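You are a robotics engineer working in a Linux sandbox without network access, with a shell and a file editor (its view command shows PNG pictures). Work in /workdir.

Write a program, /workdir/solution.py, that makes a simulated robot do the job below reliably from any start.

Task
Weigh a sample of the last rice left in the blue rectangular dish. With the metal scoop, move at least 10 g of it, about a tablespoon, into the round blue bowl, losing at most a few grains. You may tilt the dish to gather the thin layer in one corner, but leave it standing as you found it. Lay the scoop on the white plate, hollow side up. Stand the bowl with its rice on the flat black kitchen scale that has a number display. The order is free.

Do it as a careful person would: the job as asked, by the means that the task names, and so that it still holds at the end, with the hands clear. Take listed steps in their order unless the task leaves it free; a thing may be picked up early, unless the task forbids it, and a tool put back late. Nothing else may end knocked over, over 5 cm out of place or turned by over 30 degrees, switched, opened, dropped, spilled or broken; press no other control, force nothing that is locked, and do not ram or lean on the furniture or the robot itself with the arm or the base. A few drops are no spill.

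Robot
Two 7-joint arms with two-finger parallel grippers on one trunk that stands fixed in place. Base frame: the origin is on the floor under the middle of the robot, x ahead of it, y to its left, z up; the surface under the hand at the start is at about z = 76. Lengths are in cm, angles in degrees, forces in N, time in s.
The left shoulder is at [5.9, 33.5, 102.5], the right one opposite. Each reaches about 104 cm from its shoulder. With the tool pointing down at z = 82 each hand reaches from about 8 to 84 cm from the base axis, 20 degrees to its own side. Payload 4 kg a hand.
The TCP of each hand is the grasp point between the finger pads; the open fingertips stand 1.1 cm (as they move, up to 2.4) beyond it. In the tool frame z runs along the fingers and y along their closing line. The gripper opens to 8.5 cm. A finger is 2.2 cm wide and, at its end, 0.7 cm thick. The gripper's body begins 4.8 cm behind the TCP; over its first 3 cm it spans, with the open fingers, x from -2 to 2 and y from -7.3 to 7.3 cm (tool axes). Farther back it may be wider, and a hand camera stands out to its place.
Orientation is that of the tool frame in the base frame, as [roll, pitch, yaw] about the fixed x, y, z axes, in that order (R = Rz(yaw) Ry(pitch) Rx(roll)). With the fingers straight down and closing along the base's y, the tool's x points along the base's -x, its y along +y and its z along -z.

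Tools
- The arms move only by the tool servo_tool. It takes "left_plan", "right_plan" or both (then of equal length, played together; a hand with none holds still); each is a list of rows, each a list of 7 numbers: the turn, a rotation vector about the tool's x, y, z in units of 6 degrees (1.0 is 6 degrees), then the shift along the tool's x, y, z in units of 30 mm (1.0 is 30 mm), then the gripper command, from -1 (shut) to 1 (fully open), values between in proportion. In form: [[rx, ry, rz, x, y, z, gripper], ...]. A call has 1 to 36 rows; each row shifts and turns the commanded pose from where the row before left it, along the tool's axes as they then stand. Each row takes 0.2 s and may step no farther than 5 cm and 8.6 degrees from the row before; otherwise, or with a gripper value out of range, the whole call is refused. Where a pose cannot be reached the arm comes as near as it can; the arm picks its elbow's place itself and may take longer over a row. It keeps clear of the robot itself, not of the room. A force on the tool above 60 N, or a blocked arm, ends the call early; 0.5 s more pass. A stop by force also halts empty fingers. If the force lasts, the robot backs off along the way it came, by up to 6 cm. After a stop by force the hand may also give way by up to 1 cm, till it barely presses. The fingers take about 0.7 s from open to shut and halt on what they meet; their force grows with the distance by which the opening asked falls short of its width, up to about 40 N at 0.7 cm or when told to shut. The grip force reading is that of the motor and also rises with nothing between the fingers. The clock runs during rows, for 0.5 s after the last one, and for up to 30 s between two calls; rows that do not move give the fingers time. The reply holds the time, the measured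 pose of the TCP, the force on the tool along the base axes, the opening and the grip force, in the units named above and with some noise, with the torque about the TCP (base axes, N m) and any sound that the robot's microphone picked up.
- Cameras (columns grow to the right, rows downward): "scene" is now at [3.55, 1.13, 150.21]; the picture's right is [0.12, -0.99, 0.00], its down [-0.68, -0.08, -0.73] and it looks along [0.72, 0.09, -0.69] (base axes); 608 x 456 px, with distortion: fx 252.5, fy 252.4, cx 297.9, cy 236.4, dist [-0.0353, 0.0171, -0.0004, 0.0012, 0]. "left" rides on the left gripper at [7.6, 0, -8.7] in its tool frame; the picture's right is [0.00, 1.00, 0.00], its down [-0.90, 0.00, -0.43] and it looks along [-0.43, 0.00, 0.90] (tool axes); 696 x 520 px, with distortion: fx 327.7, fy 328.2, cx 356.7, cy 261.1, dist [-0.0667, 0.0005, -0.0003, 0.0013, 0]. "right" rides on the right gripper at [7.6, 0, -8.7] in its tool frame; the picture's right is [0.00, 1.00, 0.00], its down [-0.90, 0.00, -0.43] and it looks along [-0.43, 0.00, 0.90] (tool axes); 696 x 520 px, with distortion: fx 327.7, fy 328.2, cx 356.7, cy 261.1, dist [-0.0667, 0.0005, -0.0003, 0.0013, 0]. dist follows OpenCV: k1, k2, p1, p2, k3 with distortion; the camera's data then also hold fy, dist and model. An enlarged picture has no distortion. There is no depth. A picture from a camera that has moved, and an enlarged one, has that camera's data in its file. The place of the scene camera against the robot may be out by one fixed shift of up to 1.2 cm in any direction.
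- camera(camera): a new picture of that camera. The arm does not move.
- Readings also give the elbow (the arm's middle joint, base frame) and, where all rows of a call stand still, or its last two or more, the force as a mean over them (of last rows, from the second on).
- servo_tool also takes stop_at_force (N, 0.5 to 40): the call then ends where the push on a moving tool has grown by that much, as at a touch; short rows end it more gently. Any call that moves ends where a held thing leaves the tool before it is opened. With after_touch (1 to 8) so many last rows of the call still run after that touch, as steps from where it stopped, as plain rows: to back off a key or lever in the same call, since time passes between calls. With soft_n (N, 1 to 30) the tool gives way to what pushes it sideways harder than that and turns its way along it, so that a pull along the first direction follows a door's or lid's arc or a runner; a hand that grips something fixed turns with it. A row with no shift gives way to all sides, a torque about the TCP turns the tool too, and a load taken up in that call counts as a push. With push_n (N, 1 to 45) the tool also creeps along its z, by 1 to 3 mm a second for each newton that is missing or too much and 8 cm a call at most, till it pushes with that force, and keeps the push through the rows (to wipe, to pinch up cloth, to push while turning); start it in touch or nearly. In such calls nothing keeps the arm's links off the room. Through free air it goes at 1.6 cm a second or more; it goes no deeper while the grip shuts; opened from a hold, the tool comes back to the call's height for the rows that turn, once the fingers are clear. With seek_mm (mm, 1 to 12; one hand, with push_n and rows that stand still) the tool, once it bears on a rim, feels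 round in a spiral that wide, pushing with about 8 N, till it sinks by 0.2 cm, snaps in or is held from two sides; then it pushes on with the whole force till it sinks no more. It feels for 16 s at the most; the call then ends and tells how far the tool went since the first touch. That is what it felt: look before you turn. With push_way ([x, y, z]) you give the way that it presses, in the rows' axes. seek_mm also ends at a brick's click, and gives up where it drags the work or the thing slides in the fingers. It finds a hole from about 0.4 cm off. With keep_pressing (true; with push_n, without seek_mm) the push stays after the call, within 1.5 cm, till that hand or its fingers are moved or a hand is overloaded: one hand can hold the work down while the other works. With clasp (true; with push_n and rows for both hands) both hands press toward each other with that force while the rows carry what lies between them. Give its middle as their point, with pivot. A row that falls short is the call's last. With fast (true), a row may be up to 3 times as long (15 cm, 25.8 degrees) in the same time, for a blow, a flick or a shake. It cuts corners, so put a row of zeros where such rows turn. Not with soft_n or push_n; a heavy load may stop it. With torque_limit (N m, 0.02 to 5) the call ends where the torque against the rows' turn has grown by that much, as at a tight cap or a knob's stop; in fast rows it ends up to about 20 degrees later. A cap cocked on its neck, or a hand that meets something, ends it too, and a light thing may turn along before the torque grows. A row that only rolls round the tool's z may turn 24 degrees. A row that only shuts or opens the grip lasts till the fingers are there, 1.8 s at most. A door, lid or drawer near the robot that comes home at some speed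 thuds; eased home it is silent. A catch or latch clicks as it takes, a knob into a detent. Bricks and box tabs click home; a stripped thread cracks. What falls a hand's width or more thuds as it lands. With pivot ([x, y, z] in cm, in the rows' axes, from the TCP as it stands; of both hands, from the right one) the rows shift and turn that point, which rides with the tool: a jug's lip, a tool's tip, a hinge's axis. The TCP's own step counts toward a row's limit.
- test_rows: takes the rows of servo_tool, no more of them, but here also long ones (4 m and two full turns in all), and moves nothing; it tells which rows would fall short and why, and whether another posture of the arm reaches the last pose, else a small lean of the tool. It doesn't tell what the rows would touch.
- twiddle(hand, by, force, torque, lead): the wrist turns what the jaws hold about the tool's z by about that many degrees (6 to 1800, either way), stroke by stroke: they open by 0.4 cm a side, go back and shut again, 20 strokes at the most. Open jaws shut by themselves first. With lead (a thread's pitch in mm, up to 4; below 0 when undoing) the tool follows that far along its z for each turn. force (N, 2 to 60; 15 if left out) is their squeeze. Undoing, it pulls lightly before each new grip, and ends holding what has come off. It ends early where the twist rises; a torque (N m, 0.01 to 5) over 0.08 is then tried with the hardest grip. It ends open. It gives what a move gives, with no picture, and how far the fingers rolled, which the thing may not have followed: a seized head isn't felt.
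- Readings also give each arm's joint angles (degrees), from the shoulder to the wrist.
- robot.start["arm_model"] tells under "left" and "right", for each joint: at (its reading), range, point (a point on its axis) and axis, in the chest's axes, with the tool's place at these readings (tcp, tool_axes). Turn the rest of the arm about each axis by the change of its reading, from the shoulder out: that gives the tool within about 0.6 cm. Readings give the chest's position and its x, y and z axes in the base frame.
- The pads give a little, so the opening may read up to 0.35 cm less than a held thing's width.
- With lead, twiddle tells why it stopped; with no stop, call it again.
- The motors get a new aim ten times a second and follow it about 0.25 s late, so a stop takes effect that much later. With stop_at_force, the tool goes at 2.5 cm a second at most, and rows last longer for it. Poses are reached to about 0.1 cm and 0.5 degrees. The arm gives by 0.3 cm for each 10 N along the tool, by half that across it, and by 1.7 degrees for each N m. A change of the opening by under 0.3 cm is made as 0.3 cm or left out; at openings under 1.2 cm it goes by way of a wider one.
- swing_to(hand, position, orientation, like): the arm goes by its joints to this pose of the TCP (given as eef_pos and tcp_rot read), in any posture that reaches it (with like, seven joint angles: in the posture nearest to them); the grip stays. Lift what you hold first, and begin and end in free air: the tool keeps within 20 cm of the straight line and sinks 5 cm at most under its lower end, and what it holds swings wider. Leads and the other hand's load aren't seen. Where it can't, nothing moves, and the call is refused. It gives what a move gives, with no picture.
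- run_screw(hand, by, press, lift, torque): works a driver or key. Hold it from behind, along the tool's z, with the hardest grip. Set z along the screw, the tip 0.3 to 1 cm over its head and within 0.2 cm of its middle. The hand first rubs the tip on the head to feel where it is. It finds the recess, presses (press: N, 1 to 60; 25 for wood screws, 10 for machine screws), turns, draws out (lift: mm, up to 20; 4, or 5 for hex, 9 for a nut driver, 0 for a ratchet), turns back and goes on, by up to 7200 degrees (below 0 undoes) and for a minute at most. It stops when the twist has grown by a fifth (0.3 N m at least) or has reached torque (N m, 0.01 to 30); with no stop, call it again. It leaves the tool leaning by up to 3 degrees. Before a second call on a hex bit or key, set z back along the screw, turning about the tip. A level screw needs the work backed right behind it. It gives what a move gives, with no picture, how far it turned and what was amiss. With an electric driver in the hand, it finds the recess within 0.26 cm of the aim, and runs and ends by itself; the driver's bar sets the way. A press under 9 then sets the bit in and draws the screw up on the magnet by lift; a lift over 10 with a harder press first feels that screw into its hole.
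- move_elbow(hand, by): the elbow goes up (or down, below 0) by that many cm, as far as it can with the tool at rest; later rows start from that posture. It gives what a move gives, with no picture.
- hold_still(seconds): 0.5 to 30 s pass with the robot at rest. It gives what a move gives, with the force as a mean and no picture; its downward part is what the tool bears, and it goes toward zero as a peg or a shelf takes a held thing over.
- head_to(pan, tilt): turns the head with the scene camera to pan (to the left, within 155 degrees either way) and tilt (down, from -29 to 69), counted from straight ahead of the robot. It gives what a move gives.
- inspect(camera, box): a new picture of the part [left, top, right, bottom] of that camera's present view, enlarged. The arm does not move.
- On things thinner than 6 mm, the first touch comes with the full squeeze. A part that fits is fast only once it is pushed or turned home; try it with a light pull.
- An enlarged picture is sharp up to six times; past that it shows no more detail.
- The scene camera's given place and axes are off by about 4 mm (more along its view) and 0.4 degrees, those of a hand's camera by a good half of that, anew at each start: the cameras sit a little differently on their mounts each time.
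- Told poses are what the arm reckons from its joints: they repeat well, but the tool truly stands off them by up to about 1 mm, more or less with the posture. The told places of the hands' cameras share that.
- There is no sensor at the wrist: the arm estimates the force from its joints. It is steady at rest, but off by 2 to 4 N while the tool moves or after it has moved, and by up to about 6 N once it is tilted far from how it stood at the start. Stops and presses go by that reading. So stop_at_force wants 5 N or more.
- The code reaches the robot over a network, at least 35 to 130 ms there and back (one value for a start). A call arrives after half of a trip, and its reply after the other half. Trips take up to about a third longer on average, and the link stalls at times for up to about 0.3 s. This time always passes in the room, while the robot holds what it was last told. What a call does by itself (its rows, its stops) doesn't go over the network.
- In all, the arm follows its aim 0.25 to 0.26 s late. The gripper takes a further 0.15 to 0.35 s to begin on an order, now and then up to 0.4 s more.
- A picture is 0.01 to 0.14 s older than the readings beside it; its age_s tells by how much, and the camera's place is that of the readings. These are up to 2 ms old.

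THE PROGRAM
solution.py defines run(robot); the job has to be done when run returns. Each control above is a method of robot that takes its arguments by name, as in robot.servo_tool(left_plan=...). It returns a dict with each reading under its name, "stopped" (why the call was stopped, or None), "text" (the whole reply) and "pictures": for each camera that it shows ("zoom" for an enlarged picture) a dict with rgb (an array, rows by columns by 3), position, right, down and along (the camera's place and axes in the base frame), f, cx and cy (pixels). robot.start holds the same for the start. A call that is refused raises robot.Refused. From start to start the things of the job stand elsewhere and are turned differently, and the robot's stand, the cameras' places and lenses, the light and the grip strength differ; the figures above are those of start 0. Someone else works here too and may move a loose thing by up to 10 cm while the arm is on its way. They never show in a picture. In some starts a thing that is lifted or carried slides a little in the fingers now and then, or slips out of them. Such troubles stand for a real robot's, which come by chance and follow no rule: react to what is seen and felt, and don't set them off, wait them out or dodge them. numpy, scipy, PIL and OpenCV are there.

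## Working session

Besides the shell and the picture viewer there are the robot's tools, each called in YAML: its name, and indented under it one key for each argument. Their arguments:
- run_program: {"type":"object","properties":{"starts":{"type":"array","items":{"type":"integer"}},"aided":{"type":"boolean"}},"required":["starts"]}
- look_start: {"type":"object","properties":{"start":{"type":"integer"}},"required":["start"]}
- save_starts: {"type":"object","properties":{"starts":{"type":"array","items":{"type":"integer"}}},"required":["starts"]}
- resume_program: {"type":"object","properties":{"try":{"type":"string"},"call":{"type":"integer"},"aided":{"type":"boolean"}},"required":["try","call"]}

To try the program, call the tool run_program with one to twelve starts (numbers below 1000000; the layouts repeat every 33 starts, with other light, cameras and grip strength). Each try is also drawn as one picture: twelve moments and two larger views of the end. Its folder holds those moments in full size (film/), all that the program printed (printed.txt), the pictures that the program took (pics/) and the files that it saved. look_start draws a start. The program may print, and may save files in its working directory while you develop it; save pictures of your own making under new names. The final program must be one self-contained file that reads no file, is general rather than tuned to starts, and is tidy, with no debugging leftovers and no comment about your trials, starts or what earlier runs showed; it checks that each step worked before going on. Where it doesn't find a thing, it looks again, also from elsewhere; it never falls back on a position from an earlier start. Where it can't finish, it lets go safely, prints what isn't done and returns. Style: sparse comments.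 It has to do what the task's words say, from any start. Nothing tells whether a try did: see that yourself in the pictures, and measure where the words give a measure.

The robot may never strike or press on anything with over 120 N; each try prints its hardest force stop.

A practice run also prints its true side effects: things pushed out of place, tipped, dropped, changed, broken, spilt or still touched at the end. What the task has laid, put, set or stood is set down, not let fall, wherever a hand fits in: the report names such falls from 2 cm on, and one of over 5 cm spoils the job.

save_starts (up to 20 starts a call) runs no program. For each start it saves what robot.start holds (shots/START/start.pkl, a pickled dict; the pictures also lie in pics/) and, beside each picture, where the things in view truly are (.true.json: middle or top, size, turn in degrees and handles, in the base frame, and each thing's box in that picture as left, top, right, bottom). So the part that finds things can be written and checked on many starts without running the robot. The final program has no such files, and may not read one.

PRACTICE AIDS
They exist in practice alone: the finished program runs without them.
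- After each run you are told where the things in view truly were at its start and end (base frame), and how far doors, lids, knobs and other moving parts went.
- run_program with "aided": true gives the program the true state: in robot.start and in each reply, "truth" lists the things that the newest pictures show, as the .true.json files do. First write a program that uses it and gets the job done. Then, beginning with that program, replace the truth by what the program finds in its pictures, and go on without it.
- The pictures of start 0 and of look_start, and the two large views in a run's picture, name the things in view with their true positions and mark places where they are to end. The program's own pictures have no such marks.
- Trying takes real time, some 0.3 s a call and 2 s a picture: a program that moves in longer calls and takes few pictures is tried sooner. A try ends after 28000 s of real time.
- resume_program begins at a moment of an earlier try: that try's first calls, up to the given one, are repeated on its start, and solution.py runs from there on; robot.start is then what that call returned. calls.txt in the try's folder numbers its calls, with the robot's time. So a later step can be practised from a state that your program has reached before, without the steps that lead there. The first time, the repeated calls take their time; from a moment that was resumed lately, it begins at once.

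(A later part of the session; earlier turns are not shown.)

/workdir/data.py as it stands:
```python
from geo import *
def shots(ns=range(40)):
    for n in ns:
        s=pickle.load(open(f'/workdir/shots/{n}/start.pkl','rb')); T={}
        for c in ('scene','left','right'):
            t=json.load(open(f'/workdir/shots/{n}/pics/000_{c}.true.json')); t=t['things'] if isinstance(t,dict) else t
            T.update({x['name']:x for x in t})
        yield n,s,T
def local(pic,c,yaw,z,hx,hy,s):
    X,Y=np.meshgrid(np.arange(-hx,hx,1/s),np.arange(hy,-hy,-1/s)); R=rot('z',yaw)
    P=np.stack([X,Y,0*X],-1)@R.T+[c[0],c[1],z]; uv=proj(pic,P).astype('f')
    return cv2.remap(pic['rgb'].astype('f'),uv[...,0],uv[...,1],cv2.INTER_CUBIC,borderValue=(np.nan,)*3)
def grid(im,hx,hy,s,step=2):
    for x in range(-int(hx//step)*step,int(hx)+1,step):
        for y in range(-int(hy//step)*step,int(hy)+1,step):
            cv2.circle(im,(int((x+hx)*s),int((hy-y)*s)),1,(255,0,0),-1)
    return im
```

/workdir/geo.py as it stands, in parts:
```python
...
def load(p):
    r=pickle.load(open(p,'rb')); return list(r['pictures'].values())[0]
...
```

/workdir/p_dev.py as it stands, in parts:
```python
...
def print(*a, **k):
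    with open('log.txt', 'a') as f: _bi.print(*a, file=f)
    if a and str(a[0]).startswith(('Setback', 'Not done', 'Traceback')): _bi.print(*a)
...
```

```bash
cd /workdir && mkdir -p bak021 && cp p_*.py bak021/ && cp bak020/p_*.py . && sed -n 1,34p runs/021_start130/log.txt | cut -c1-330; echo; sed -n 10,60p runs/021_start88/log.txt | cut -c1-200; grep -n -B8 -A3 "60 N" runs/021_start88/log.txt | cut -c1-250 | head -30
```

```text
#1 t=2.8 swing_to left [-3.1, 32.3, -4.0, 49.7, 0.4, 95.8, 170.1]
#2 t=5.5 swing_to right [7.3, 31.2, -3.0, 51.4, -0.4, 93.9, 170.4]
#3 survey {'camera': 'left'}
#4 survey {'camera': 'right'}
    find sandwich press handle 1.00 seen 1.00 [66.4  -6.75] -1 
    spot sandwich press handle True [66.4  -6.75]
    find dish 0.93 seen 1.00 [59.07  6.88] 90 ('err', array([ 0.07, -0.12]), 90.0, 0)
    spot dish True [59.07  6.88]
    find scale 1.00 seen 1.00 [ 64.94 -40.87] 0 ('err', array([0.14, 0.13]), -90.0, 0)
    spot scale True [ 64.94 -40.87]
    find bowl 0.96 seen 1.00 [ 53.98 -16.24] 0 ('err', array([0.38, 0.06]), -168.0, 0)
    spot bowl True [ 53.98 -16.24]
    find scoop 0.97 seen 1.00 [61.35 36.07] -124 ('err', array([ 0.05, -0.03]), 57.0, 0)
    spot scoop True [62.23 38.19]
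    find plate 0.89 seen 1.00 [57.93 59.41] 0 ('err', array([ 0.13, -0.39]), -1.0, 0)
    spot plate True [57.93 59.41]
#5 t=9.9 close_on_scoop left rows=9 [66.01, 43.06, 83.67] F [-0.3, 1.1, -0.4] op 4.92 0.0 [-7, 51, 5, 65, -5, 63, 137] 
#5 t=9.9 close_on_scoop right rows=9 [48.32, -36.78, 110.37] F [-0.3, 0.0, -3.2] op 8.52 0.0 [-23, 17, 6, 84, -33, 88, 146] 
#6 close_on_scoop {'camera': 'left'}
    find scoop 0.58 seen 0.52 [67.63 27.95] -157 ('err', array([ 0.23, -0.75]), 22.0, 25)
    spot scoop False 
#7 t=12.1  left rows=2 [65.98, 42.99, 91.96] F [-0.3, 1.5, -0.2] op 4.92 0.0 [-6, 46, 7, 59, -5, 74, 137] 
#8 t=14.2  left rows=7 [54.01, 43.41, 110.35] F [-0.8, 1.3, 0.2] op 4.92 0.0 [-12, 16, 11, 78, -16, 76, 107] 
#9 view_from_above {'camera': 'left'}
    find scoop 0.91 seen 1.00 [68.05 27.53] -162 ('err', array([ 0.55, -1.07]), 22.0, 21)
    spot scoop True [70.06 28.64]
#10 t=19.5 close_on_scoop left rows=13 [76.66, 31.27, 86.15] F [-3.2, 2.3, 24.8] op 4.92 0.1 [1, 63, 0, 34, 1, 78, 160] 
#10 t=19.5 close_on_scoop right rows=13 [48.23, -36.72, 110.44] F [-0.8, -1.6, -3.3] op 8.52 0.0 [-23, 17, 5, 84, -33, 88, 146] 
Setback: a pose was out of reach.
#11 t=21.8  left rows=3 [76.34, 31.32, 93.4] F [0.3, 0.9, 0.2] op 4.92 0.1 [1, 72, 3, 1, -2, 106, 161] 
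   TEXT clock: 21.8 | left_eef_pos: [76.34, 31.32, 93.4] | left_tcp_rot: [180.0, 0.4, -162.5] | left_ft_force: [0.3, 0.9, 0.2] | left_torque: [-0.04, -0.02, 0.0] | left_opening: 4.92 | left_gripper_force: 0.1 | left_joint angles: [1.3, 72.0, 3.0, 1.4, -2.9, 106.2, 161.2] | left_elbow: [46.0, 32.6, 115.41] | left hand out of reac
Setback: a pose was out of reach.
#12 t=23.6 close_on_scoop left rows=3 [76.57, 31.22, 86.13] F [-0.6, 1.2, 24.1] op 4.92 0.0 [2, 63, 1, 34, 0, 79, 160] 
#12 t=23.6 close_on_scoop right rows=3 [48.31, -36.69, 110.41] F [-1.1, -1.4, -2.7] op 8.52 0.0 [-23, 17, 5, 84, -33, 88, 146] 

    spot scale True [ 64.8  -36.41]
    find bowl 0.90 seen 1.00 [ 60.85 -12.98] 0 ('err', array([ 0.15, -0.08]), 14.0, 0)
    spot bowl True [ 60.85 -12.98]
    find scoop 0.85 seen 1.00 [60.16 31.99] -1 ('err', array([ 0.16, -0.01]), -180.0, 0)
    spot scoop True [57.9  31.57]
    find plate 0.90 seen 0.94 [63.71 57.95] 0 ('err', array([-0.09,  0.05]), 167.0, 0)
    spot plate True [63.71 57.95]
#5 t=12.8 close_on_scoop left rows=23 [51.69, 32.24, 83.6] F [0.4, 0.7, 2.4] op 4.91 0.2 [19, 36, 28, 102, -22, 46, 20] 
#5 t=12.8 close_on_scoop right rows=23 [55.27, -33.46, 110.27] F [0.7, 1.0, -0.1] op 8.53 0.0 [-18, 24, 2, 74, -33, 86, 138] 
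#6 close_on_scoop {'camera': 'left'}
    find scoop 0.70 seen 0.50 [63.19 28.41] 0 ('err', array([-0.11,  0.91]), 180.0, 12)
    spot scoop True [60.95 27.94]
#7 t=14.7  left rows=2 [51.73, 32.2, 92.82] F [0.1, 0.7, 1.0] op 4.91 0.0 [23, 28, 32, 95, -17, 60, 15] 
#8 t=16.5 close_on_scoop left rows=5 [54.78, 27.73, 84.0] F [-0.9, -0.1, 9.0] op 5.04 1.5 [24, 39, 29, 95, -23, 51, 13] 
#8 t=16.5 close_on_scoop right rows=5 [55.31, -33.41, 110.33] F [0.5, 0.9, -0.7] op 8.53 0.1 [-18, 23, 2, 74, -33, 86, 137] 
#9 close_on_scoop {'camera': 'left'}
    find scoop 0.66 seen 0.61 [63.53 28.01] 1 ('err', array([0.23, 0.91]), 180.0, 21)
    spot scoop False 
#10 t=18.5  left rows=2 [54.74, 27.79, 91.7] F [-0.8, 0.7, 1.5] op 4.91 0.0 [25, 33, 31, 89, -18, 62, 10] 
#11 t=21.3  left rows=11 [53.55, 34.51, 110.06] F [-1.6, 0.7, 3.0] op 4.91 0.0 [1, 14, 15, 82, -17, 74, 98] 
#12 view_from_above {'camera': 'left'}
    find scoop 0.85 seen 1.00 [63.3  26.48] 6 ('err', array([ 0.  , -0.62]), 180.0, 21)
    spot scoop True [61.11 25.81]
#13 t=26.0 close_on_scoop left rows=14 [54.96, 25.65, 84.01] F [0.0, 1.2, 8.4] op 5.04 1.3 [26, 39, 28, 94, -23, 51, 5] 
#13 t=26.0 close_on_scoop right rows=14 [55.29, -33.5, 110.34] F [1.4, 2.2, 0.6] op 8.53 0.0 [-18, 23, 2, 74, -33, 86, 137] 
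#14 close_on_scoop {'camera': 'left'}
    find scoop 0.66 seen 0.61 [63.57 28.01] 0 ('err', array([0.27, 0.91]), 180.0, 21)
    spot scoop False 
#15 t=27.8  left rows=2 [54.9, 25.68, 91.67] F [0.5, 1.7, 1.4] op 4.91 0.1 [27, 33, 30, 89, -18, 62, 1] 
#16 t=30.9  left rows=12 [53.58, 32.69, 110.07] F [-0.3, -0.6, 1.7] op 4.91 0.1 [1, 13, 13, 83, -16, 73, 95] 
#17 view_from_above {'camera': 'left'}
    find scoop 0.84 seen 1.00 [63.7  26.39] 4 ('err', array([ 0.4 , -0.71]), 180.0, 21)
    spot scoop True [61.22 25.87]
#18 t=35.5 close_on_scoop left rows=14 [54.88, 25.68, 83.97] F [0.0, 1.1, 6.9] op 4.99 0.5 [24, 39, 25, 94, -21, 51, 5] 
#18 t=35.5 close_on_scoop right rows=14 [55.23, -33.42, 110.31] F [0.6, 2.0, 0.5] op 8.53 0.0 [-17, 23, 5, 74, -34, 87, 138] 
#19 close_on_scoop {'camera': 'left'}
    find scoop 0.68 seen 0.60 [63.57 27.99] 1 ('err', array([0.27, 0.89]), 180.0, 21)
    spot scoop True [61.33 27.51]
#20 t=37.5  left rows=4 [54.93, 25.64, 83.96] F [-1.3, 1.5, 5.2] op 4.97 0.5 [24, 39, 25, 94, -21, 51, 5] stopped in row 1 (left hand): the force on the tool changed by as much as was asked; the comma
   TEXT clock: 37.5 | left_eef_pos: [54.93, 25.64, 83.96] | left_tcp_rot: [179.4, 0.0, 4.5] | left_ft_force: [-1.3, 1.5, 5.2] | left_torque: [-0.14, -0.13, -0.16] | left_opening: 4.97 | left_gripper_f
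#21 t=38.3  left rows=1 [54.82, 25.65, 84.13] F [-0.2, 0.1, 2.1] op 4.97 0.0 [24, 39, 25, 94, -20, 51, 5] 
#22 t=39.8 close_on_scoop/set_fingers left rows=1 [54.83, 25.67, 84.14] F [-1.0, 1.5, 2.3] op 0.0 15.1 [24, 39, 26, 94, -20, 51, 5] 
Setback: the fingers missed the scoop's handle.
#23 t=41.2 regroup/set_fingers left rows=1 [54.83, 25.69, 84.22] F [0.5, 2.6, 1.6] op 4.91 0.0 [24, 39, 26, 94, -20, 51, 4] 
#24 t=42.6  left rows=4 [54.88, 25.77, 100.01] F [0.2, -0.2, 0.6] op 4.91 0.0 [26, 28, 28, 80, -14, 75, -1] 
#25 t=44.5 close_on_scoop left rows=5 [55.17, 26.72, 83.97] F [-0.5, 1.0, 8.7] op 4.99 1.6 [22, 39, 24, 94, -19, 50, 9] 
#25 t=44.5 close_on_scoop right rows=5 [55.26, -33.46, 110.31] F [0.4, 2.1, 0.1] op 8.53 0.0 [-17, 23, 4, 74, -34, 87, 138] 
#26 close_on_scoop {'camera': 'left'}
    find scoop 0.76 seen 0.62 [63.27 27.02] 1 ('err', array([-0.03, -0.08]), 180.0, 21)
    spot scoop True [61.03 26.54]
#27 t=46.6  left rows=4 [55.16, 26.81, 83.92] F [-1.1, 2.2, 4.6] op 4.99 0.1 [21, 39, 23, 94, -19, 50, 9] stopped in row 1 (left hand): the force on the tool changed by as much as was asked; the comma
108-    spot scoop True [60.99 27.56]
109-#55 t=86.5  left rows=4 [54.82, 26.77, 83.85] F [-1.1, 0.4, 5.3] op 4.97 0.1 [19, 38, 19, 95, -17, 49, 8] stopped in row 2 (left hand): the force on the tool changed by as much as was asked; the commanded pose now lies on the row's line, as far a
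110-   TEXT clock: 86.5 | left_eef_pos: [54.82, 26.77, 83.85] | left_tcp_rot: [178.8, -0.4, 0.2] | left_ft_force: [-1.1, 0.4, 5.3] | left_torque: [-0.02, -0.09, -0.08] | left_opening: 4.97 | left_gripper_force: 0.1 | left_joint angles: [19.0, 38.3, 1
111-#56 t=88.0  left rows=1 [54.91, 26.73, 84.22] F [0.0, 0.4, 1.1] op 4.84 0.0 [19, 38, 20, 94, -17, 49, 7] 
112-#57 t=89.4 close_on_scoop/set_fingers left rows=1 [54.9, 26.73, 84.22] F [-0.4, 0.2, 0.9] op 0.0 16.6 [19, 38, 20, 94, -17, 49, 7] 
113-Setback: the fingers missed the scoop's handle.
114-#58 t=90.8 regroup/set_fingers left rows=1 [54.89, 26.73, 84.22] F [-0.2, 0.3, 1.2] op 4.84 0.1 [19, 38, 20, 94, -17, 49, 7] 
115-#59 t=92.8  left rows=4 [54.86, 26.68, 99.9] F [-0.7, 0.6, 0.7] op 4.84 0.0 [20, 27, 22, 80, -11, 73, 2] 
116:#60 t=94.7 close_on_scoop left rows=4 [54.92, 26.86, 84.05] F [0.5, 1.1, 3.0] op 4.84 0.7 [19, 38, 20, 93, -16, 50, 6] stopped in row 4 (left hand): the force on the tool passed its limit at 60 N (the readings are from after the stop); the comman
117:#60 t=94.7 close_on_scoop right rows=4 [55.27, -33.49, 110.33] F [-1.0, 2.5, -0.6] op 8.53 0.2 [-17, 23, 4, 74, -34, 87, 138] stopped in row 4 (left hand): the force on the tool passed its limit at 60 N (the readings are from after the stop); the
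118-   TEXT clock: 94.7 | left_eef_pos: [54.92, 26.86, 84.05] | left_tcp_rot: [-179.8, 0.3, 0.1] | left_ft_force: [0.5, 1.1, 3.0] | left_torque: [-0.3, -0.01, 0.04] | left_opening: 4.84 | left_gripper_force: 0.7 | left_joint angles: [19.8, 38.7, 20.2
119:Setback: a move was stopped (stopped in row 4 (left hand): the force on the tool passed its limit at 60 N (the readings are from after the stop); the commanded pose is now the measured one).
120-#61 t=96.1  left rows=4 [54.78, 26.93, 100.06] F [0.6, 0.8, 1.3] op 4.84 0.1 [21, 27, 22, 80, -10, 74, 1] 
121-#62 t=97.7 close_on_scoop left rows=4 [54.93, 26.89, 83.98] F [0.9, 0.1, 8.7] op 4.97 2.0 [19, 38, 19, 94, -16, 49, 7] 
122-#62 t=97.7 close_on_scoop right rows=4 [55.22, -33.39, 110.27] F [-0.5, 2.0, -0.2] op 8.53 0.0 [-17, 23, 4, 74, -34, 87, 138] 
```

```bash
cd /workdir && cat cm.py; ls runs/021_start130/film; python3 -c "
from PIL import Image
import glob
f=sorted(glob.glob('runs/021_start130/film/*'))
print(f)
"; python3 cm.py 021:88 3 6 9 14 17 20
```

```text
import sys,glob,pickle,numpy as np,cv2,os
# usage: cm.py run n1 n2 ... : montage of pickled camera replies
run=glob.glob('/workdir/runs/%s'%(sys.argv[1].replace(':','_start') if ':' in sys.argv[1] else sys.argv[1]+'*'))[0]
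fs=sorted(glob.glob(run+'/**/c[0-9][0-9][0-9].pkl',recursive=True))
if len(sys.argv)>2: fs=[f for f in fs if str(int(f[-7:-4])) in sys.argv[2:]]
ims=[]
for f in fs:
    r=pickle.load(open(f,'rb')); im=np.ascontiguousarray(list(r['pictures'].values())[0]['rgb']); im=cv2.resize(im,(696,520))
    cv2.putText(im,f[-7:-4],(5,25),0,0.9,(255,0,0),2); ims.append(im)
c=2 if len(ims)<=4 else 3 if len(ims)<=9 else 4
while len(ims)%c: ims.append(ims[0]*0)
M=np.vstack([np.hstack(ims[i:i+c]) for i in range(0,len(ims),c)])
if M.shape[1]>1800: M=cv2.resize(M,None,fx=1800/M.shape[1],fy=1800/M.shape[1],interpolation=cv2.INTER_AREA)
cv2.imwrite('/workdir/v/a.png',M[...,::-1])
00_0s.png
01_6s.png
02_12s.png
03_26s.png
04_32s.png
05_38s.png
06_45s.png
07_51s.png
08_58s.png
09_69s.png
10_75s.png
11_78s.png
['runs/021_start130/film/00_0s.png', 'runs/021_start130/film/01_6s.png', 'runs/021_start130/film/02_12s.png', 'runs/021_start130/film/03_26s.png', 'runs/021_start130/film/04_32s.png', 'runs/021_start130/film/05_38s.png', 'runs/021_start130/film/06_45s.png', 'runs/021_start130/film/07_51s.png', 'runs/021_start130/film/08_58s.png', 'runs/021_start130/film/09_69s.png', 'runs/021_start130/film/10_75s.png', 'runs/021_start130/film/11_78s.png']
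```

View /workdir/v/a.png

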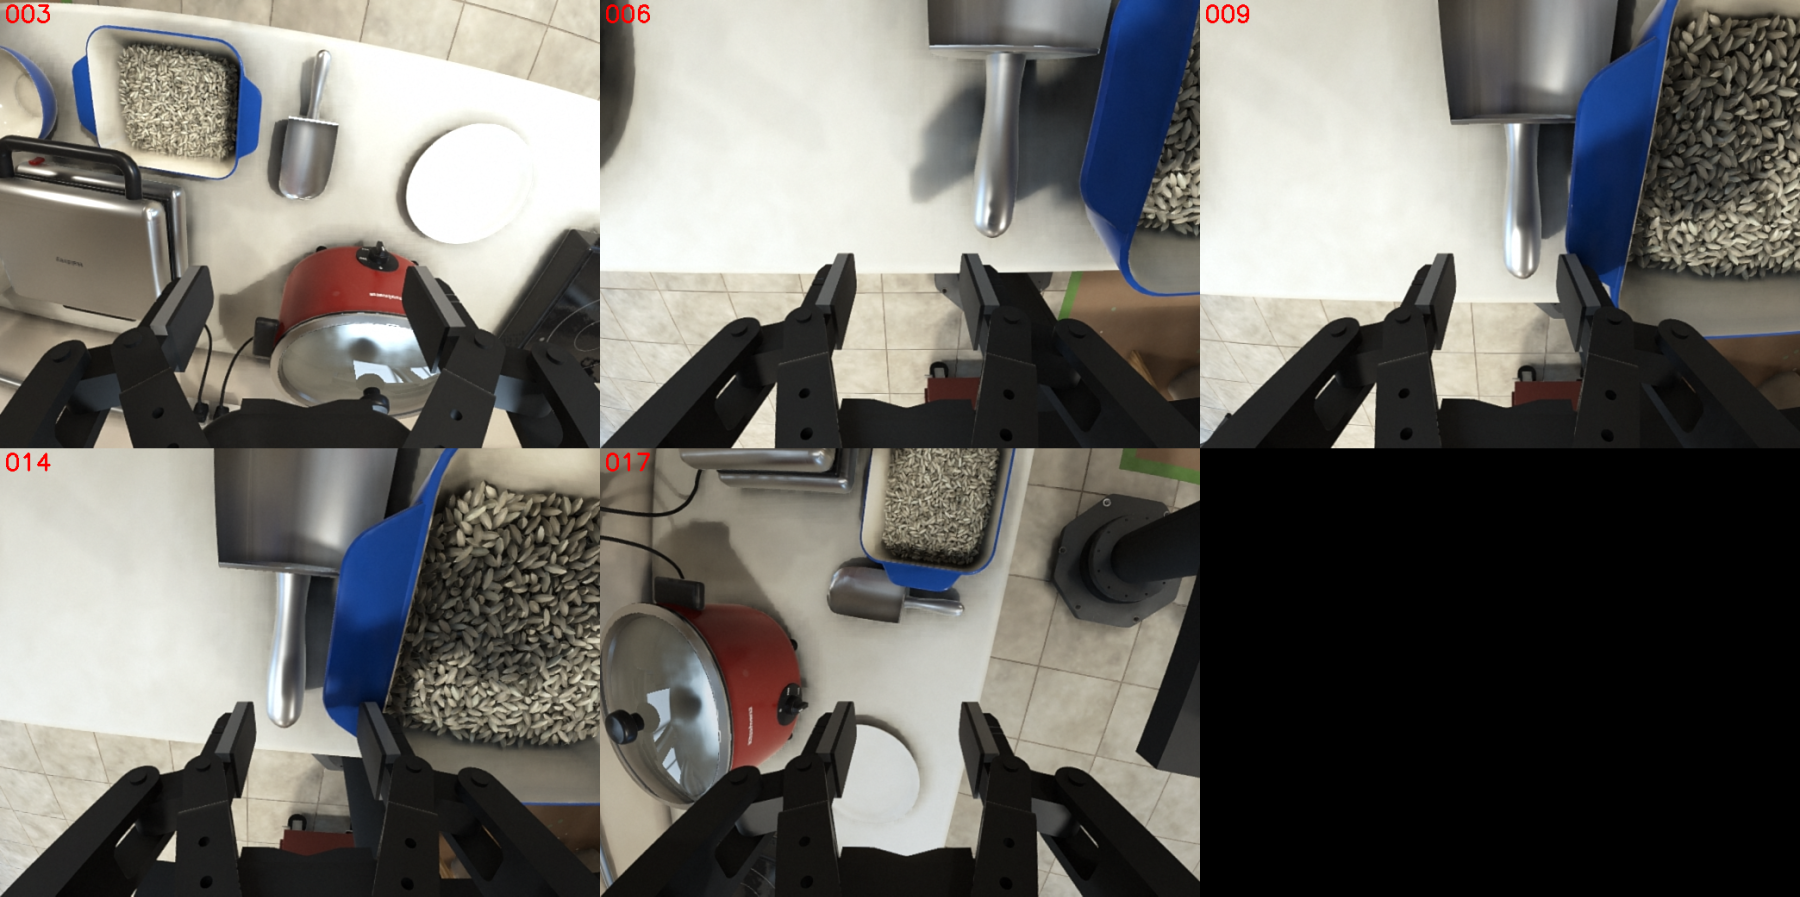

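```bash
cd /workdir && cat > moves.py <<'EOF'
import sys,glob,pickle,re,numpy as np
np.set_printoptions(precision=1,suppress=True,linewidth=200)
def tr(r):
    t=r.get('truth')
    if not t: return {}
    return {x['name']:x for x in (t['things'] if isinstance(t,dict) else t)}
for run in sys.argv[1:]:
  for d in sorted(glob.glob('/workdir/runs/%s*'%run.replace(':','_start')),key=lambda d:int(d.split('start')[-1])):
    try: st=pickle.load(open(d+'/start.pkl','rb'))
    except Exception: continue
    prev={k:(v,0) for k,v in tr(st).items()}; last=st; heldsince={'flour scoop':False,'cereal bowl':False}; out=[]
    for f in sorted(glob.glob(d+'/[cs][0-9][0-9][0-9].pkl'),key=lambda f:f[-7:]):
        r=pickle.load(open(f,'rb'))
        if 'left_opening' in r:
            last=r
            if r['left_opening']<2.8: heldsince['flour scoop']=True
            if r['right_opening']<2.8: heldsince['cereal bowl']=True
        for k,v in tr(r).items():
            if k in prev and not heldsince.get(k):
                dd=np.subtract(v['centre'],prev[k][0]['centre']); dy=(v.get('yaw',0)-prev[k][0].get('yaw',0)+180)%360-180
                if np.linalg.norm(dd)>0.45 or abs(dy)>4: out.append('%s #%s-%s %s %s dyaw %.0f tilt %s'%(k,prev[k][1],f[-7:-4],np.array(prev[k][0]['centre']),dd,dy,v.get('tilt')))
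            prev[k]=(v,f[-7:-4])
            if k in heldsince and last['left_opening' if 'scoop' in k else 'right_opening']>2.8: heldsince[k]=False
    if out: print(d.split('/')[-1],'\n    '+'\n    '.join(out))
EOF
python3 moves.py 01 02; cat runs/021_start88/calls.txt | head -8; python3 cm.py 021:130 3 6 9; python3 - <<'EOF'
import cv2,numpy as np
a=cv2.imread('/workdir/v/a.png'); b=cv2.imread('/workdir/runs/021_start130/film/04_32s.png'); print(b.shape)
a[520:,696:]=cv2.resize(b,(696,520)); cv2.imwrite('/workdir/v/a.png',a)
EOF
```

```text
1 3.4 s swing_to
2 5.9 s swing_to
3 6.0 s camera
4 6.0 s camera
5 12.8 s servo_tool
6 12.8 s camera
7 14.7 s servo_tool
8 16.5 s servo_tool
(400, 640, 3)Traceback (most recent call last):
  File "/workdir/moves.py", line 20, in <module>
    dd=np.subtract(v['centre'],prev[k][0]['centre']); dy=(v.get('yaw',0)-prev[k][0].get('yaw',0)+180)%360-180
                   ~^^^^^^^^^^
KeyError: 'centre'
```

View /workdir/v/a.png

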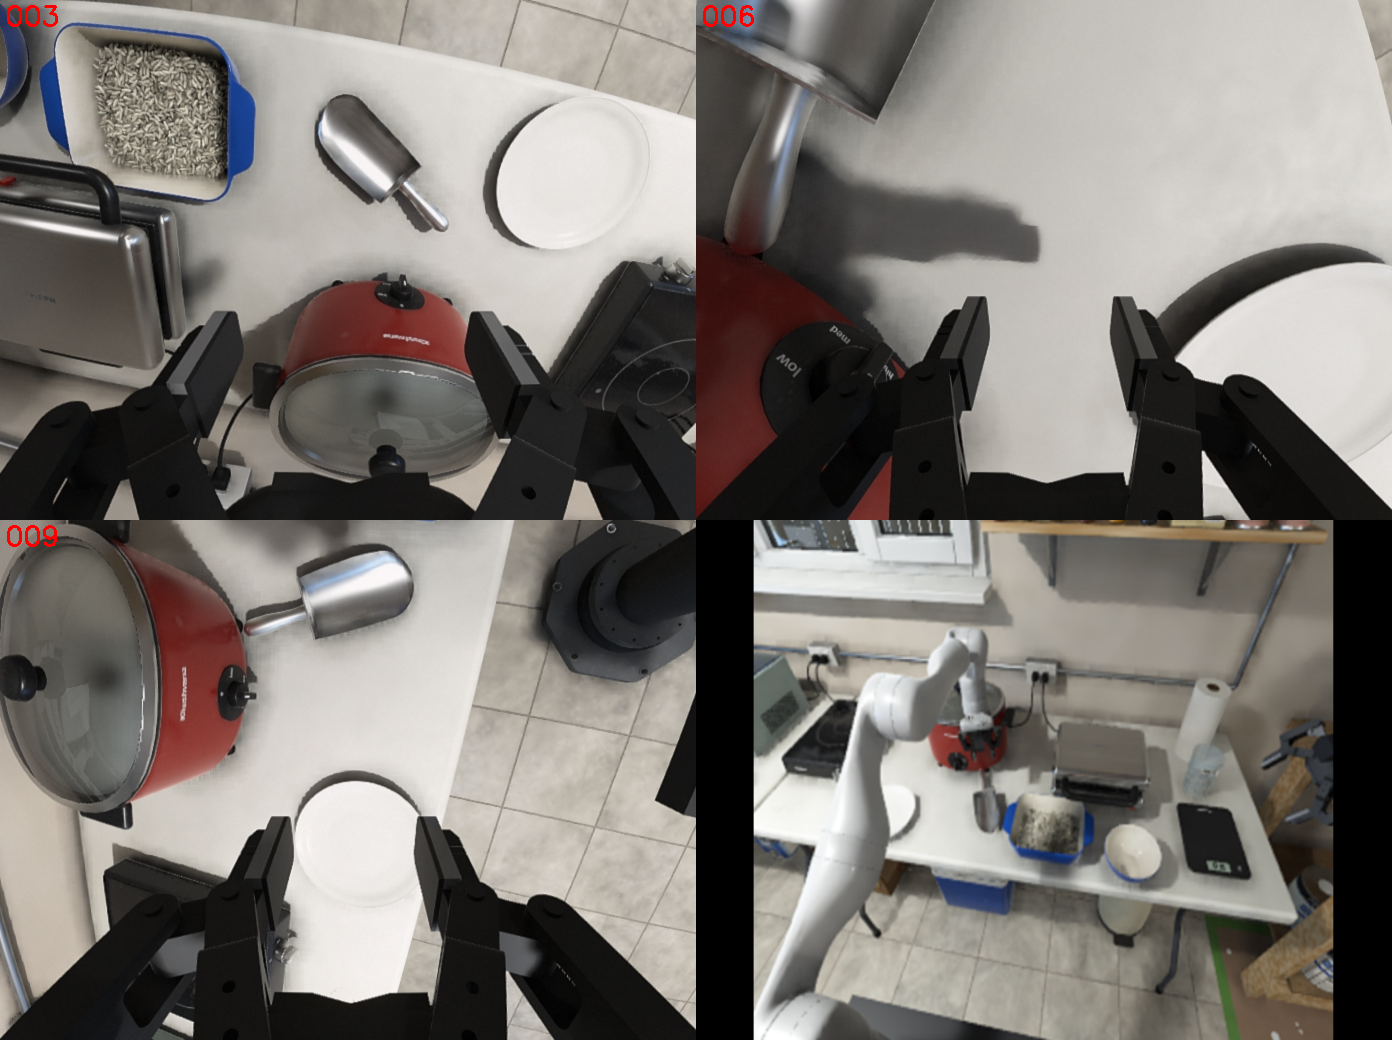

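```bash
cd /workdir && sed -i "s/if k in prev and not heldsince.get(k):/if k in prev and not heldsince.get(k) and 'centre' in v:/" moves.py && python3 moves.py 01 02; python3 - <<'EOF'
import sys; sys.path.insert(0,'/workdir')
from data import shots
import numpy as np
for n,st,T in shots(range(33)):
    g=lambda k:np.round(T[k]['centre'][:2],1) if k in T else None
    print(n,'dish',g('oven dish'),'scoop',g('flour scoop'),(T['flour scoop']['yaw']+360)%360-180,'dial',g('slow cooker heat dial'),'ck',g('slow cooker'),'plate',g('side plate'),'ind',g('induction plate heat dial'))
print(T.get('slow cooker'),[t.get('induction plate') for _,_,t in shots(range(33)) if 'induction plate' in t][:1])
EOF
```

```text
016_start1 
    side plate #012-013 [60.5 54.4 77. ] [-0.3 -0.1  1.2] dyaw 3 tilt 15
    side plate #013-014 [60.2 54.3 78.2] [ 0.6  1.6 -0.9] dyaw 0 tilt 4
    side plate #017-018 [60.8 56.  77. ] [-0.1 -0.3  1.1] dyaw 0 tilt 13
    side plate #018-019 [60.7 55.7 78.1] [ 0.   0.3 -1.1] dyaw 1 tilt 0
012_start7 
    cereal bowl #024-025 [ 53.1 -20.6  79.4] [-0.7 -6.5  0. ] dyaw -2 tilt 0
019_start72 
    oven dish #026-027 [59.   6.7 79. ] [ 0.  -0.5  0. ] dyaw 1 tilt 0
019_start90 
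    oven dish #046-047 [59. 12. 79.] [-0.1 -0.5  0. ] dyaw 1 tilt 0
021_start88 
    flour scoop #004-005 [60.  32.  78.1] [ 3.1 -4.2  0. ] dyaw 0 tilt 8
020_start100 
    flour scoop #005-006 [65.  30.8 78.1] [0.  6.6 0. ] dyaw 4 tilt 21
    flour scoop #006-007 [65.  37.4 78.1] [0.1 0.8 0.1] dyaw 2 tilt 29
020_start109 
    side plate #059-060 [55.4 46.8 77. ] [-0.3  0.5  0. ] dyaw -9 tilt 0
020_start111 
    cereal bowl #029-030 [ 54.8 -14.4  79.5] [-0.2 -0.1 -0.1] dyaw -5 tilt 0
021_start130 
    flour scoop #004-005 [61.3 36.1 78.1] [ 6.1 -7.5  0. ] dyaw -32 tilt 11
0 dish [59.  7.] scoop [61.8 31.4] 15.0 dial [76.1 41. ] ck None plate [62.5 54.8] ind None
1 dish [59. 12.] scoop [65.  30.8] -178.0 dial [76.1 46. ] ck None plate [60.5 54.4] ind None
2 dish [59.  7.] scoop [63.1 33.6] 111.0 dial [76.1 41. ] ck None plate [63.2 58.3] ind None
3 dish [59.  2.] scoop [60. 22.] 0.0 dial [76.1 36. ] ck None plate [58.9 45.7] ind None
4 dish [67.1 -4.4] scoop [70. 17.] 0.0 dial None ck None plate [74.1 37.8] ind [76.6 71.1]
5 dish [59.  7.] scoop [63.8 29.3] -155.0 dial [76.1 41. ] ck None plate [60.2 56. ] ind None
6 dish [59.  7.] scoop [60. 27.] 0.0 dial [76.1 41. ] ck None plate [64.5 45.2] ind None
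7 dish [59.  2.] scoop [60. 22.] 0.0 dial [76.1 36. ] ck None plate [58.9 53. ] ind None
8 dish [59. 12.] scoop [60. 32.] 0.0 dial [76.1 46. ] ck None plate [58.4 57. ] ind None
9 dish [59.  7.] scoop [55.6 28.5] 2.0 dial [76.1 41. ] ck None plate [62.  49.1] ind None
10 dish [59.3  4.7] scoop [60. 27.] 0.0 dial [76.1 41. ] ck None plate [55.4 46.8] ind None
11 dish [59.  7.] scoop [60. 27.] 0.0 dial None ck None plate [59.9 52.6] ind None
12 dish [59. 12.] scoop [60. 32.] 0.0 dial [76.1 46. ] ck None plate [57.1 51.8] ind None
13 dish [59.  7.] scoop [60. 27.] 0.0 dial None ck None plate [60.4 55.6] ind None
14 dish [59.  7.] scoop [60. 27.] 0.0 dial None ck None plate [57.2 52.7] ind None
15 dish [59. 12.] scoop [64.2 42.2] 5.0 dial [76.1 46. ] ck None plate [59.5 66.4] ind None
16 dish [59.  2.] scoop [60. 22.] 0.0 dial [76.1 36. ] ck [89.1 36. ] plate [58. 41.] ind None
17 dish [61.  -1.2] scoop [66.5 24.2] -5.0 dial None ck None plate [66.2 45.2] ind None
18 dish [59. 12.] scoop [62.  33.5] 167.0 dial [76.1 46. ] ck [89.1 46. ] plate [58.1 54.9] ind None
19 dish [59.  7.] scoop [60. 27.] 0.0 dial [76.1 41. ] ck None plate [61.7 46.5] ind None
20 dish [59.  7.] scoop [61.3 29. ] 4.0 dial [76.1 41. ] ck None plate [63.  45.6] ind None
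21 dish [59.  7.] scoop [60. 27.] 0.0 dial [76.1 41. ] ck [89.1 41. ] plate [57.7 57.9] ind None
22 dish [59. 12.] scoop [60. 32.] 0.0 dial [76.1 46. ] ck None plate [63.8 57.9] ind None
23 dish [59.  2.] scoop [60. 22.] 0.0 dial [76.1 36. ] ck None plate [65.1 53.3] ind None
24 dish [59. 12.] scoop [56.8 38.4] -159.0 dial [76.1 46. ] ck [89.1 46. ] plate [57.3 61.8] ind None
25 dish [59. 12.] scoop [60. 32.] 0.0 dial [76.1 46. ] ck [89.1 46. ] plate [58.5 51.8] ind None
26 dish [59. 12.] scoop [60. 32.] 0.0 dial [76.1 46. ] ck None plate [62.9 52.4] ind None
27 dish [64.  2.] scoop [65. 22.] 0.0 dial [81.1 36. ] ck None plate [65.8 44.8] ind None
28 dish [59.  2.] scoop [60. 22.] 0.0 dial [76.1 36. ] ck None plate [61.1 51.3] ind None
29 dish [59.  7.] scoop [60. 27.] 0.0 dial None ck None plate [59.3 57.2] ind None
30 dish [64.  2.] scoop [65.8 26.4] -8.0 dial [81.1 36. ] ck None plate [70.3 46.1] ind None
31 dish [59.  7.] scoop [61.3 36.1] -124.0 dial [76.1 41. ] ck [89.1 41. ] plate [57.8 59.8] ind None
32 dish [59.  2.] scoop [59.1 22.1] -169.0 dial [76.1 36. ] ck None plate [59.1 52.7] ind None
None []
```

```bash
cd /workdir && cat t1.py; cat tsee.py; grep -v '^    spot' runs/020_start111/log.txt | cut -c1-200 | sed -n 14,50p
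```

```text
from treg import *
ims=[]
for run in ('012','014','016'):
    grip=None
    for v in views(run,'left'):
        if not 1.85<v.op<2.3 or (run=='014' and 60<v.n<180): continue
        if grip is None:
            from thand import GRIP
            grip=inv(v.tool)@fit_held_scoop(v,v.tool@GRIP).pose; g0=grip
        exp=v.tool@grip
        same=refine(v,SCOOP,exp,exp@PINCH,[0.7,0.15,0.5,6,6,1.5],(5,3,2))
        f=fit_held_scoop(v,exp)
        def d(f):
            D=inv(v.tool@g0@PINCH)@f.pose@PINCH; return np.r_[D[:3,3],Rotation.from_matrix(D[:3,:3]).as_rotvec(degrees=True)]
        print(run,v.n,'same %.2f'%same.score,d(same),'%.1f'%norm(held_err(same,v.T)),'| best %.2f'%f.score,d(f),'%.1f'%norm(held_err(f,v.T)))
        grip=inv(v.tool)@(same.pose if same.score>f.score-0.06 else f.pose)
        if run=='016' and v.n in (27,29,33,62): ims+= [overlay(v,[(SCOOP,x)],2)[40:800,480:960] for x in (same,f)]
save('v/a.png',tile(ims,4))
from data import shots, tile, save, cv2, np, pickle, load, truth, pose as rpose
import time,sys
exec(''.join(open(f'/workdir/p_{n}.py').read() for n in ('head','things','see')))
def overlay(view,fits,s=1):
    im=(view.rgb*(0.6+0.4*view.free[...,None])).astype('uint8'); im[...,1]=np.where(view.free<1,np.minimum(im[...,1].astype(int)+40,255),im[...,1])
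    im=cv2.resize(im,None,fx=s,fy=s,interpolation=cv2.INTER_CUBIC)
    for th,f in fits:
        for c,_ in th.curves(apply(inv(f.pose),view.eye)):
            uv=(view.project(apply(f.pose,c))+.5)*s-.5
            for p in uv: cv2.circle(im,(int(np.clip(p[0],-99,9999)*16),int(np.clip(p[1],-99,9999)*16)),16,(255,0,0),-1,cv2.LINE_AA,4)
    return im
def true_pose(th,T):
    k={'dish':'oven dish','bowl':'cereal bowl','plate':'side plate','scale':'kitchen scale','scoop':'flour scoop','sandwich press handle':'sandwich press plate'}[th.name]
    if k not in T: return None
    t=T[k]; c=t['centre']
    if th is BAR: return standing(*t['handles'][0][:2])
    if th is SCOOP: return standing(c[0],c[1],t['yaw']+180)@shift(-2.25,-0.45,0)@LYING[0]
    return standing(c[0],c[1],t['yaw']+(90 if th is SCALE else 0))
def err(th,f,P):
    if P is None: return np.array([np.nan]*3)
    a=wrap(yaw_of(f.pose)-yaw_of(P)); a=0 if len(th.yaws)==1 else wrap(2*a)/2 if th is DISH else a
    return np.r_[f.pose[:2,3]-P[:2,3],a]
if __name__=='__main__':
    ims=[]; tt={}
    for n,s,T in shots():
        out='%2d'%n
        for h,things in (('left',(PLATE,SCOOP)),('right',(DISH,BOWL,SCALE,BAR))):
            v=View(s['pictures'][h]); hide_fingers(v,rpose(s,h),8.5); fits=[]
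            for th in things:
                t0=time.process_time(); f=find(v,th,(46,0 if h=='left' else -62),(80,75 if h=='left' else 22)); tt[th.name]=time.process_time()-t0; fits.append((th,f))
                e=err(th,f,true_pose(th,T)); out+=' | %s %.2f %.2f %5.1f %5.1f %4.0f%s'%(th.name[:3],f.score,f.seen,*e,'*' if norm(e[:2])>1.2 or abs(e[2])>5 else ' ')
            if n in eval(sys.argv[1]): ims.append(overlay(v,fits))
        print(out)
    print(tt); save('/workdir/v/a.png',tile(ims,3))
    find scoop 0.87 seen 0.83 [59.89 32.09] 0 ('err', array([-0.11,  0.09]), -180.0, 0)
#7 t=16.7  left rows=4 [54.61, 32.07, 78.59] F [-0.1, -0.3, -2.7] op 4.91 0.1 [-12, 53, -20, 142, -12, -64, 17] 
#8 t=18.3 close_on_scoop/set_fingers left rows=1 [54.59, 32.06, 78.6] F [-0.3, -0.6, -2.8] op 2.03 19.9 [-12, 53, -20, 142, -12, -64, 17] 
#9 look_past_scoop {'camera': 'left'}
    held 0.85 [-0.13  0.3   0.37] [0.9 1.4 1.3] lip [70.87 32.2  75.85] ('err', array([-0.23,  0.1 ,  0.1 ]), array([-0.22,  0.2 ,  0.42]), [60.0, 32.3, 78.1])
    grain 0.3
#10 t=20.4  left rows=5 [54.92, 32.04, 91.61] F [0.7, -0.7, -4.1] op 2.03 20.0 [-16, 23, -23, 139, -20, -32, 20] 
#11 t=23.5  left rows=12 [58.26, 25.42, 97.37] F [0.2, -0.8, -3.1] op 2.03 20.2 [-41, 47, -67, 84, 22, 60, 75] 
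#12 look_past_scoop {'camera': 'left'}
    held 0.91 [-0.11  0.03 -0.08] [-3.  -0.  -0.2] lip [58.61 11.69 88.31] ('err', array([0.08, 0.08, 0.36]), array([0.2 , 0.16, 0.47]), [58.6, 20.8, 94.6])
    grain 0.8
    find dish 0.74 seen 0.48 [59.12 11.99] 90 ('err', array([ 0.12, -0.01]), 90.0, 0)
#13 t=25.1  left rows=3 [58.07, 25.31, 91.73] F [0.5, -0.5, -2.7] op 2.03 20.5 [-27, 42, -54, 90, 34, 55, 64] 
#14 t=30.1  left rows=22 [58.17, 19.3, 85.9] F [2.0, 0.7, -3.4] op 1.87 20.9 [-44, 66, -68, 97, 27, 36, 78] 
#15 t=31.6  left rows=5 [58.13, 20.16, 93.34] F [0.3, -0.8, -3.7] op 1.76 20.9 [-47, 60, -75, 94, 24, 44, 76] 
#16 look_past_scoop {'camera': 'left'}
    held 0.70 [-1.03  0.18 -0.81] [-0.2  3.9 -1.8] lip [58.41  6.01 86.68] ('err', array([-0.47,  0.26,  1.51]), array([0.38, 0.99, 0.15]), [59.1, 16.1, 89.8])
    grain 10.4
#17 t=36.3  left rows=11 [55.22, -1.21, 93.95] F [1.1, 1.5, -2.8] op 1.73 21.1 [-21, 54, -66, 97, 23, 25, 60] 
#18 look_past_scoop {'camera': 'left'}
    held 0.71 [ 1.65  0.14 -0.28] [-8.5 53.6  7.4] lip [55.92 -7.31 77.33] ('err', array([-0.12,  1.31, -2.46]), array([ 0.32, -1.95,  0.74]), [56.1, -5.5, 90.7])
    grain 0.0
#19 watch_bowl/enlarge {'camera': 'right', 'box': [208, 39, 526, 276]}
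    find bowl 0.87 seen 0.79 [ 54.71 -14.8 ] 0 ('err', array([ 0.01, -0.3 ]), -139.0, 0)
#20 t=41.4  left rows=17 [45.64, -1.32, 94.35] F [0.9, 0.4, -3.5] op 1.73 21.1 [-18, 87, -66, 144, 16, -75, 96] 
   TEXT clock: 41.4 | left_eef_pos: [45.64, -1.32, 94.35] | left_tcp_rot: [-103.8, -67.8, -129.3] | left_ft_force: [0.9, 0.4, -3.5] | left_torque: [0.19, -0.05, 0.0] | left_opening: 1.73 | left_grippe
Setback: a pose was out of reach.
#21 t=42.1 regroup/set_fingers left rows=1 [45.61, -1.35, 94.31] F [0.4, 0.4, -3.6] op 1.73 20.6 [-18, 87, -66, 144, 16, -75, 96] 
#22 t=44.0  left rows=2 [45.7, -1.42, 95.32] F [0.1, -0.3, -4.6] op 1.73 20.4 [-21, 103, -84, 144, 4, -72, 121] 
   TEXT clock: 44.0 | left_eef_pos: [45.7, -1.42, 95.32] | left_tcp_rot: [-103.9, -67.8, -129.4] | left_ft_force: [0.1, -0.3, -4.6] | left_torque: [-0.08, -0.12, 0.09] | left_opening: 1.73 | left_grip
Setback: a pose was out of reach.
#23 t=44.8  left rows=5 [45.6, -1.59, 95.23] F [-0.2, -0.1, -4.1] op 1.73 21.1 [-20, 106, -84, 145, 6, -73, 123] 
   TEXT clock: 44.8 | left_eef_pos: [45.6, -1.59, 95.23] | left_tcp_rot: [-101.2, -67.9, -131.4] | left_ft_force: [-0.2, -0.1, -4.1] | left_torque: [0.18, -0.03, 0.08] | left_opening: 1.73 | left_grip
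Setback: a pose was out of reach.
#24 t=45.5 regroup/set_fingers left rows=1 [45.6, -1.59, 95.22] F [-0.1, 0.0, -4.0] op 1.73 20.2 [-20, 106, -84, 145, 6, -73, 123] 
#25 t=46.3  left rows=1 [45.78, -1.65, 96.34] F [0.0, -0.8, -5.1] op 1.73 20.8 [-20, 102, -84, 145, 5, -73, 120] 
   TEXT clock: 46.3 | left_eef_pos: [45.78, -1.65, 96.34] | left_tcp_rot: [-101.3, -67.9, -131.3] | left_ft_force: [0.0, -0.8, -5.1] | left_torque: [-0.03, -0.19, -0.05] | left_opening: 1.73 | left_gr
```

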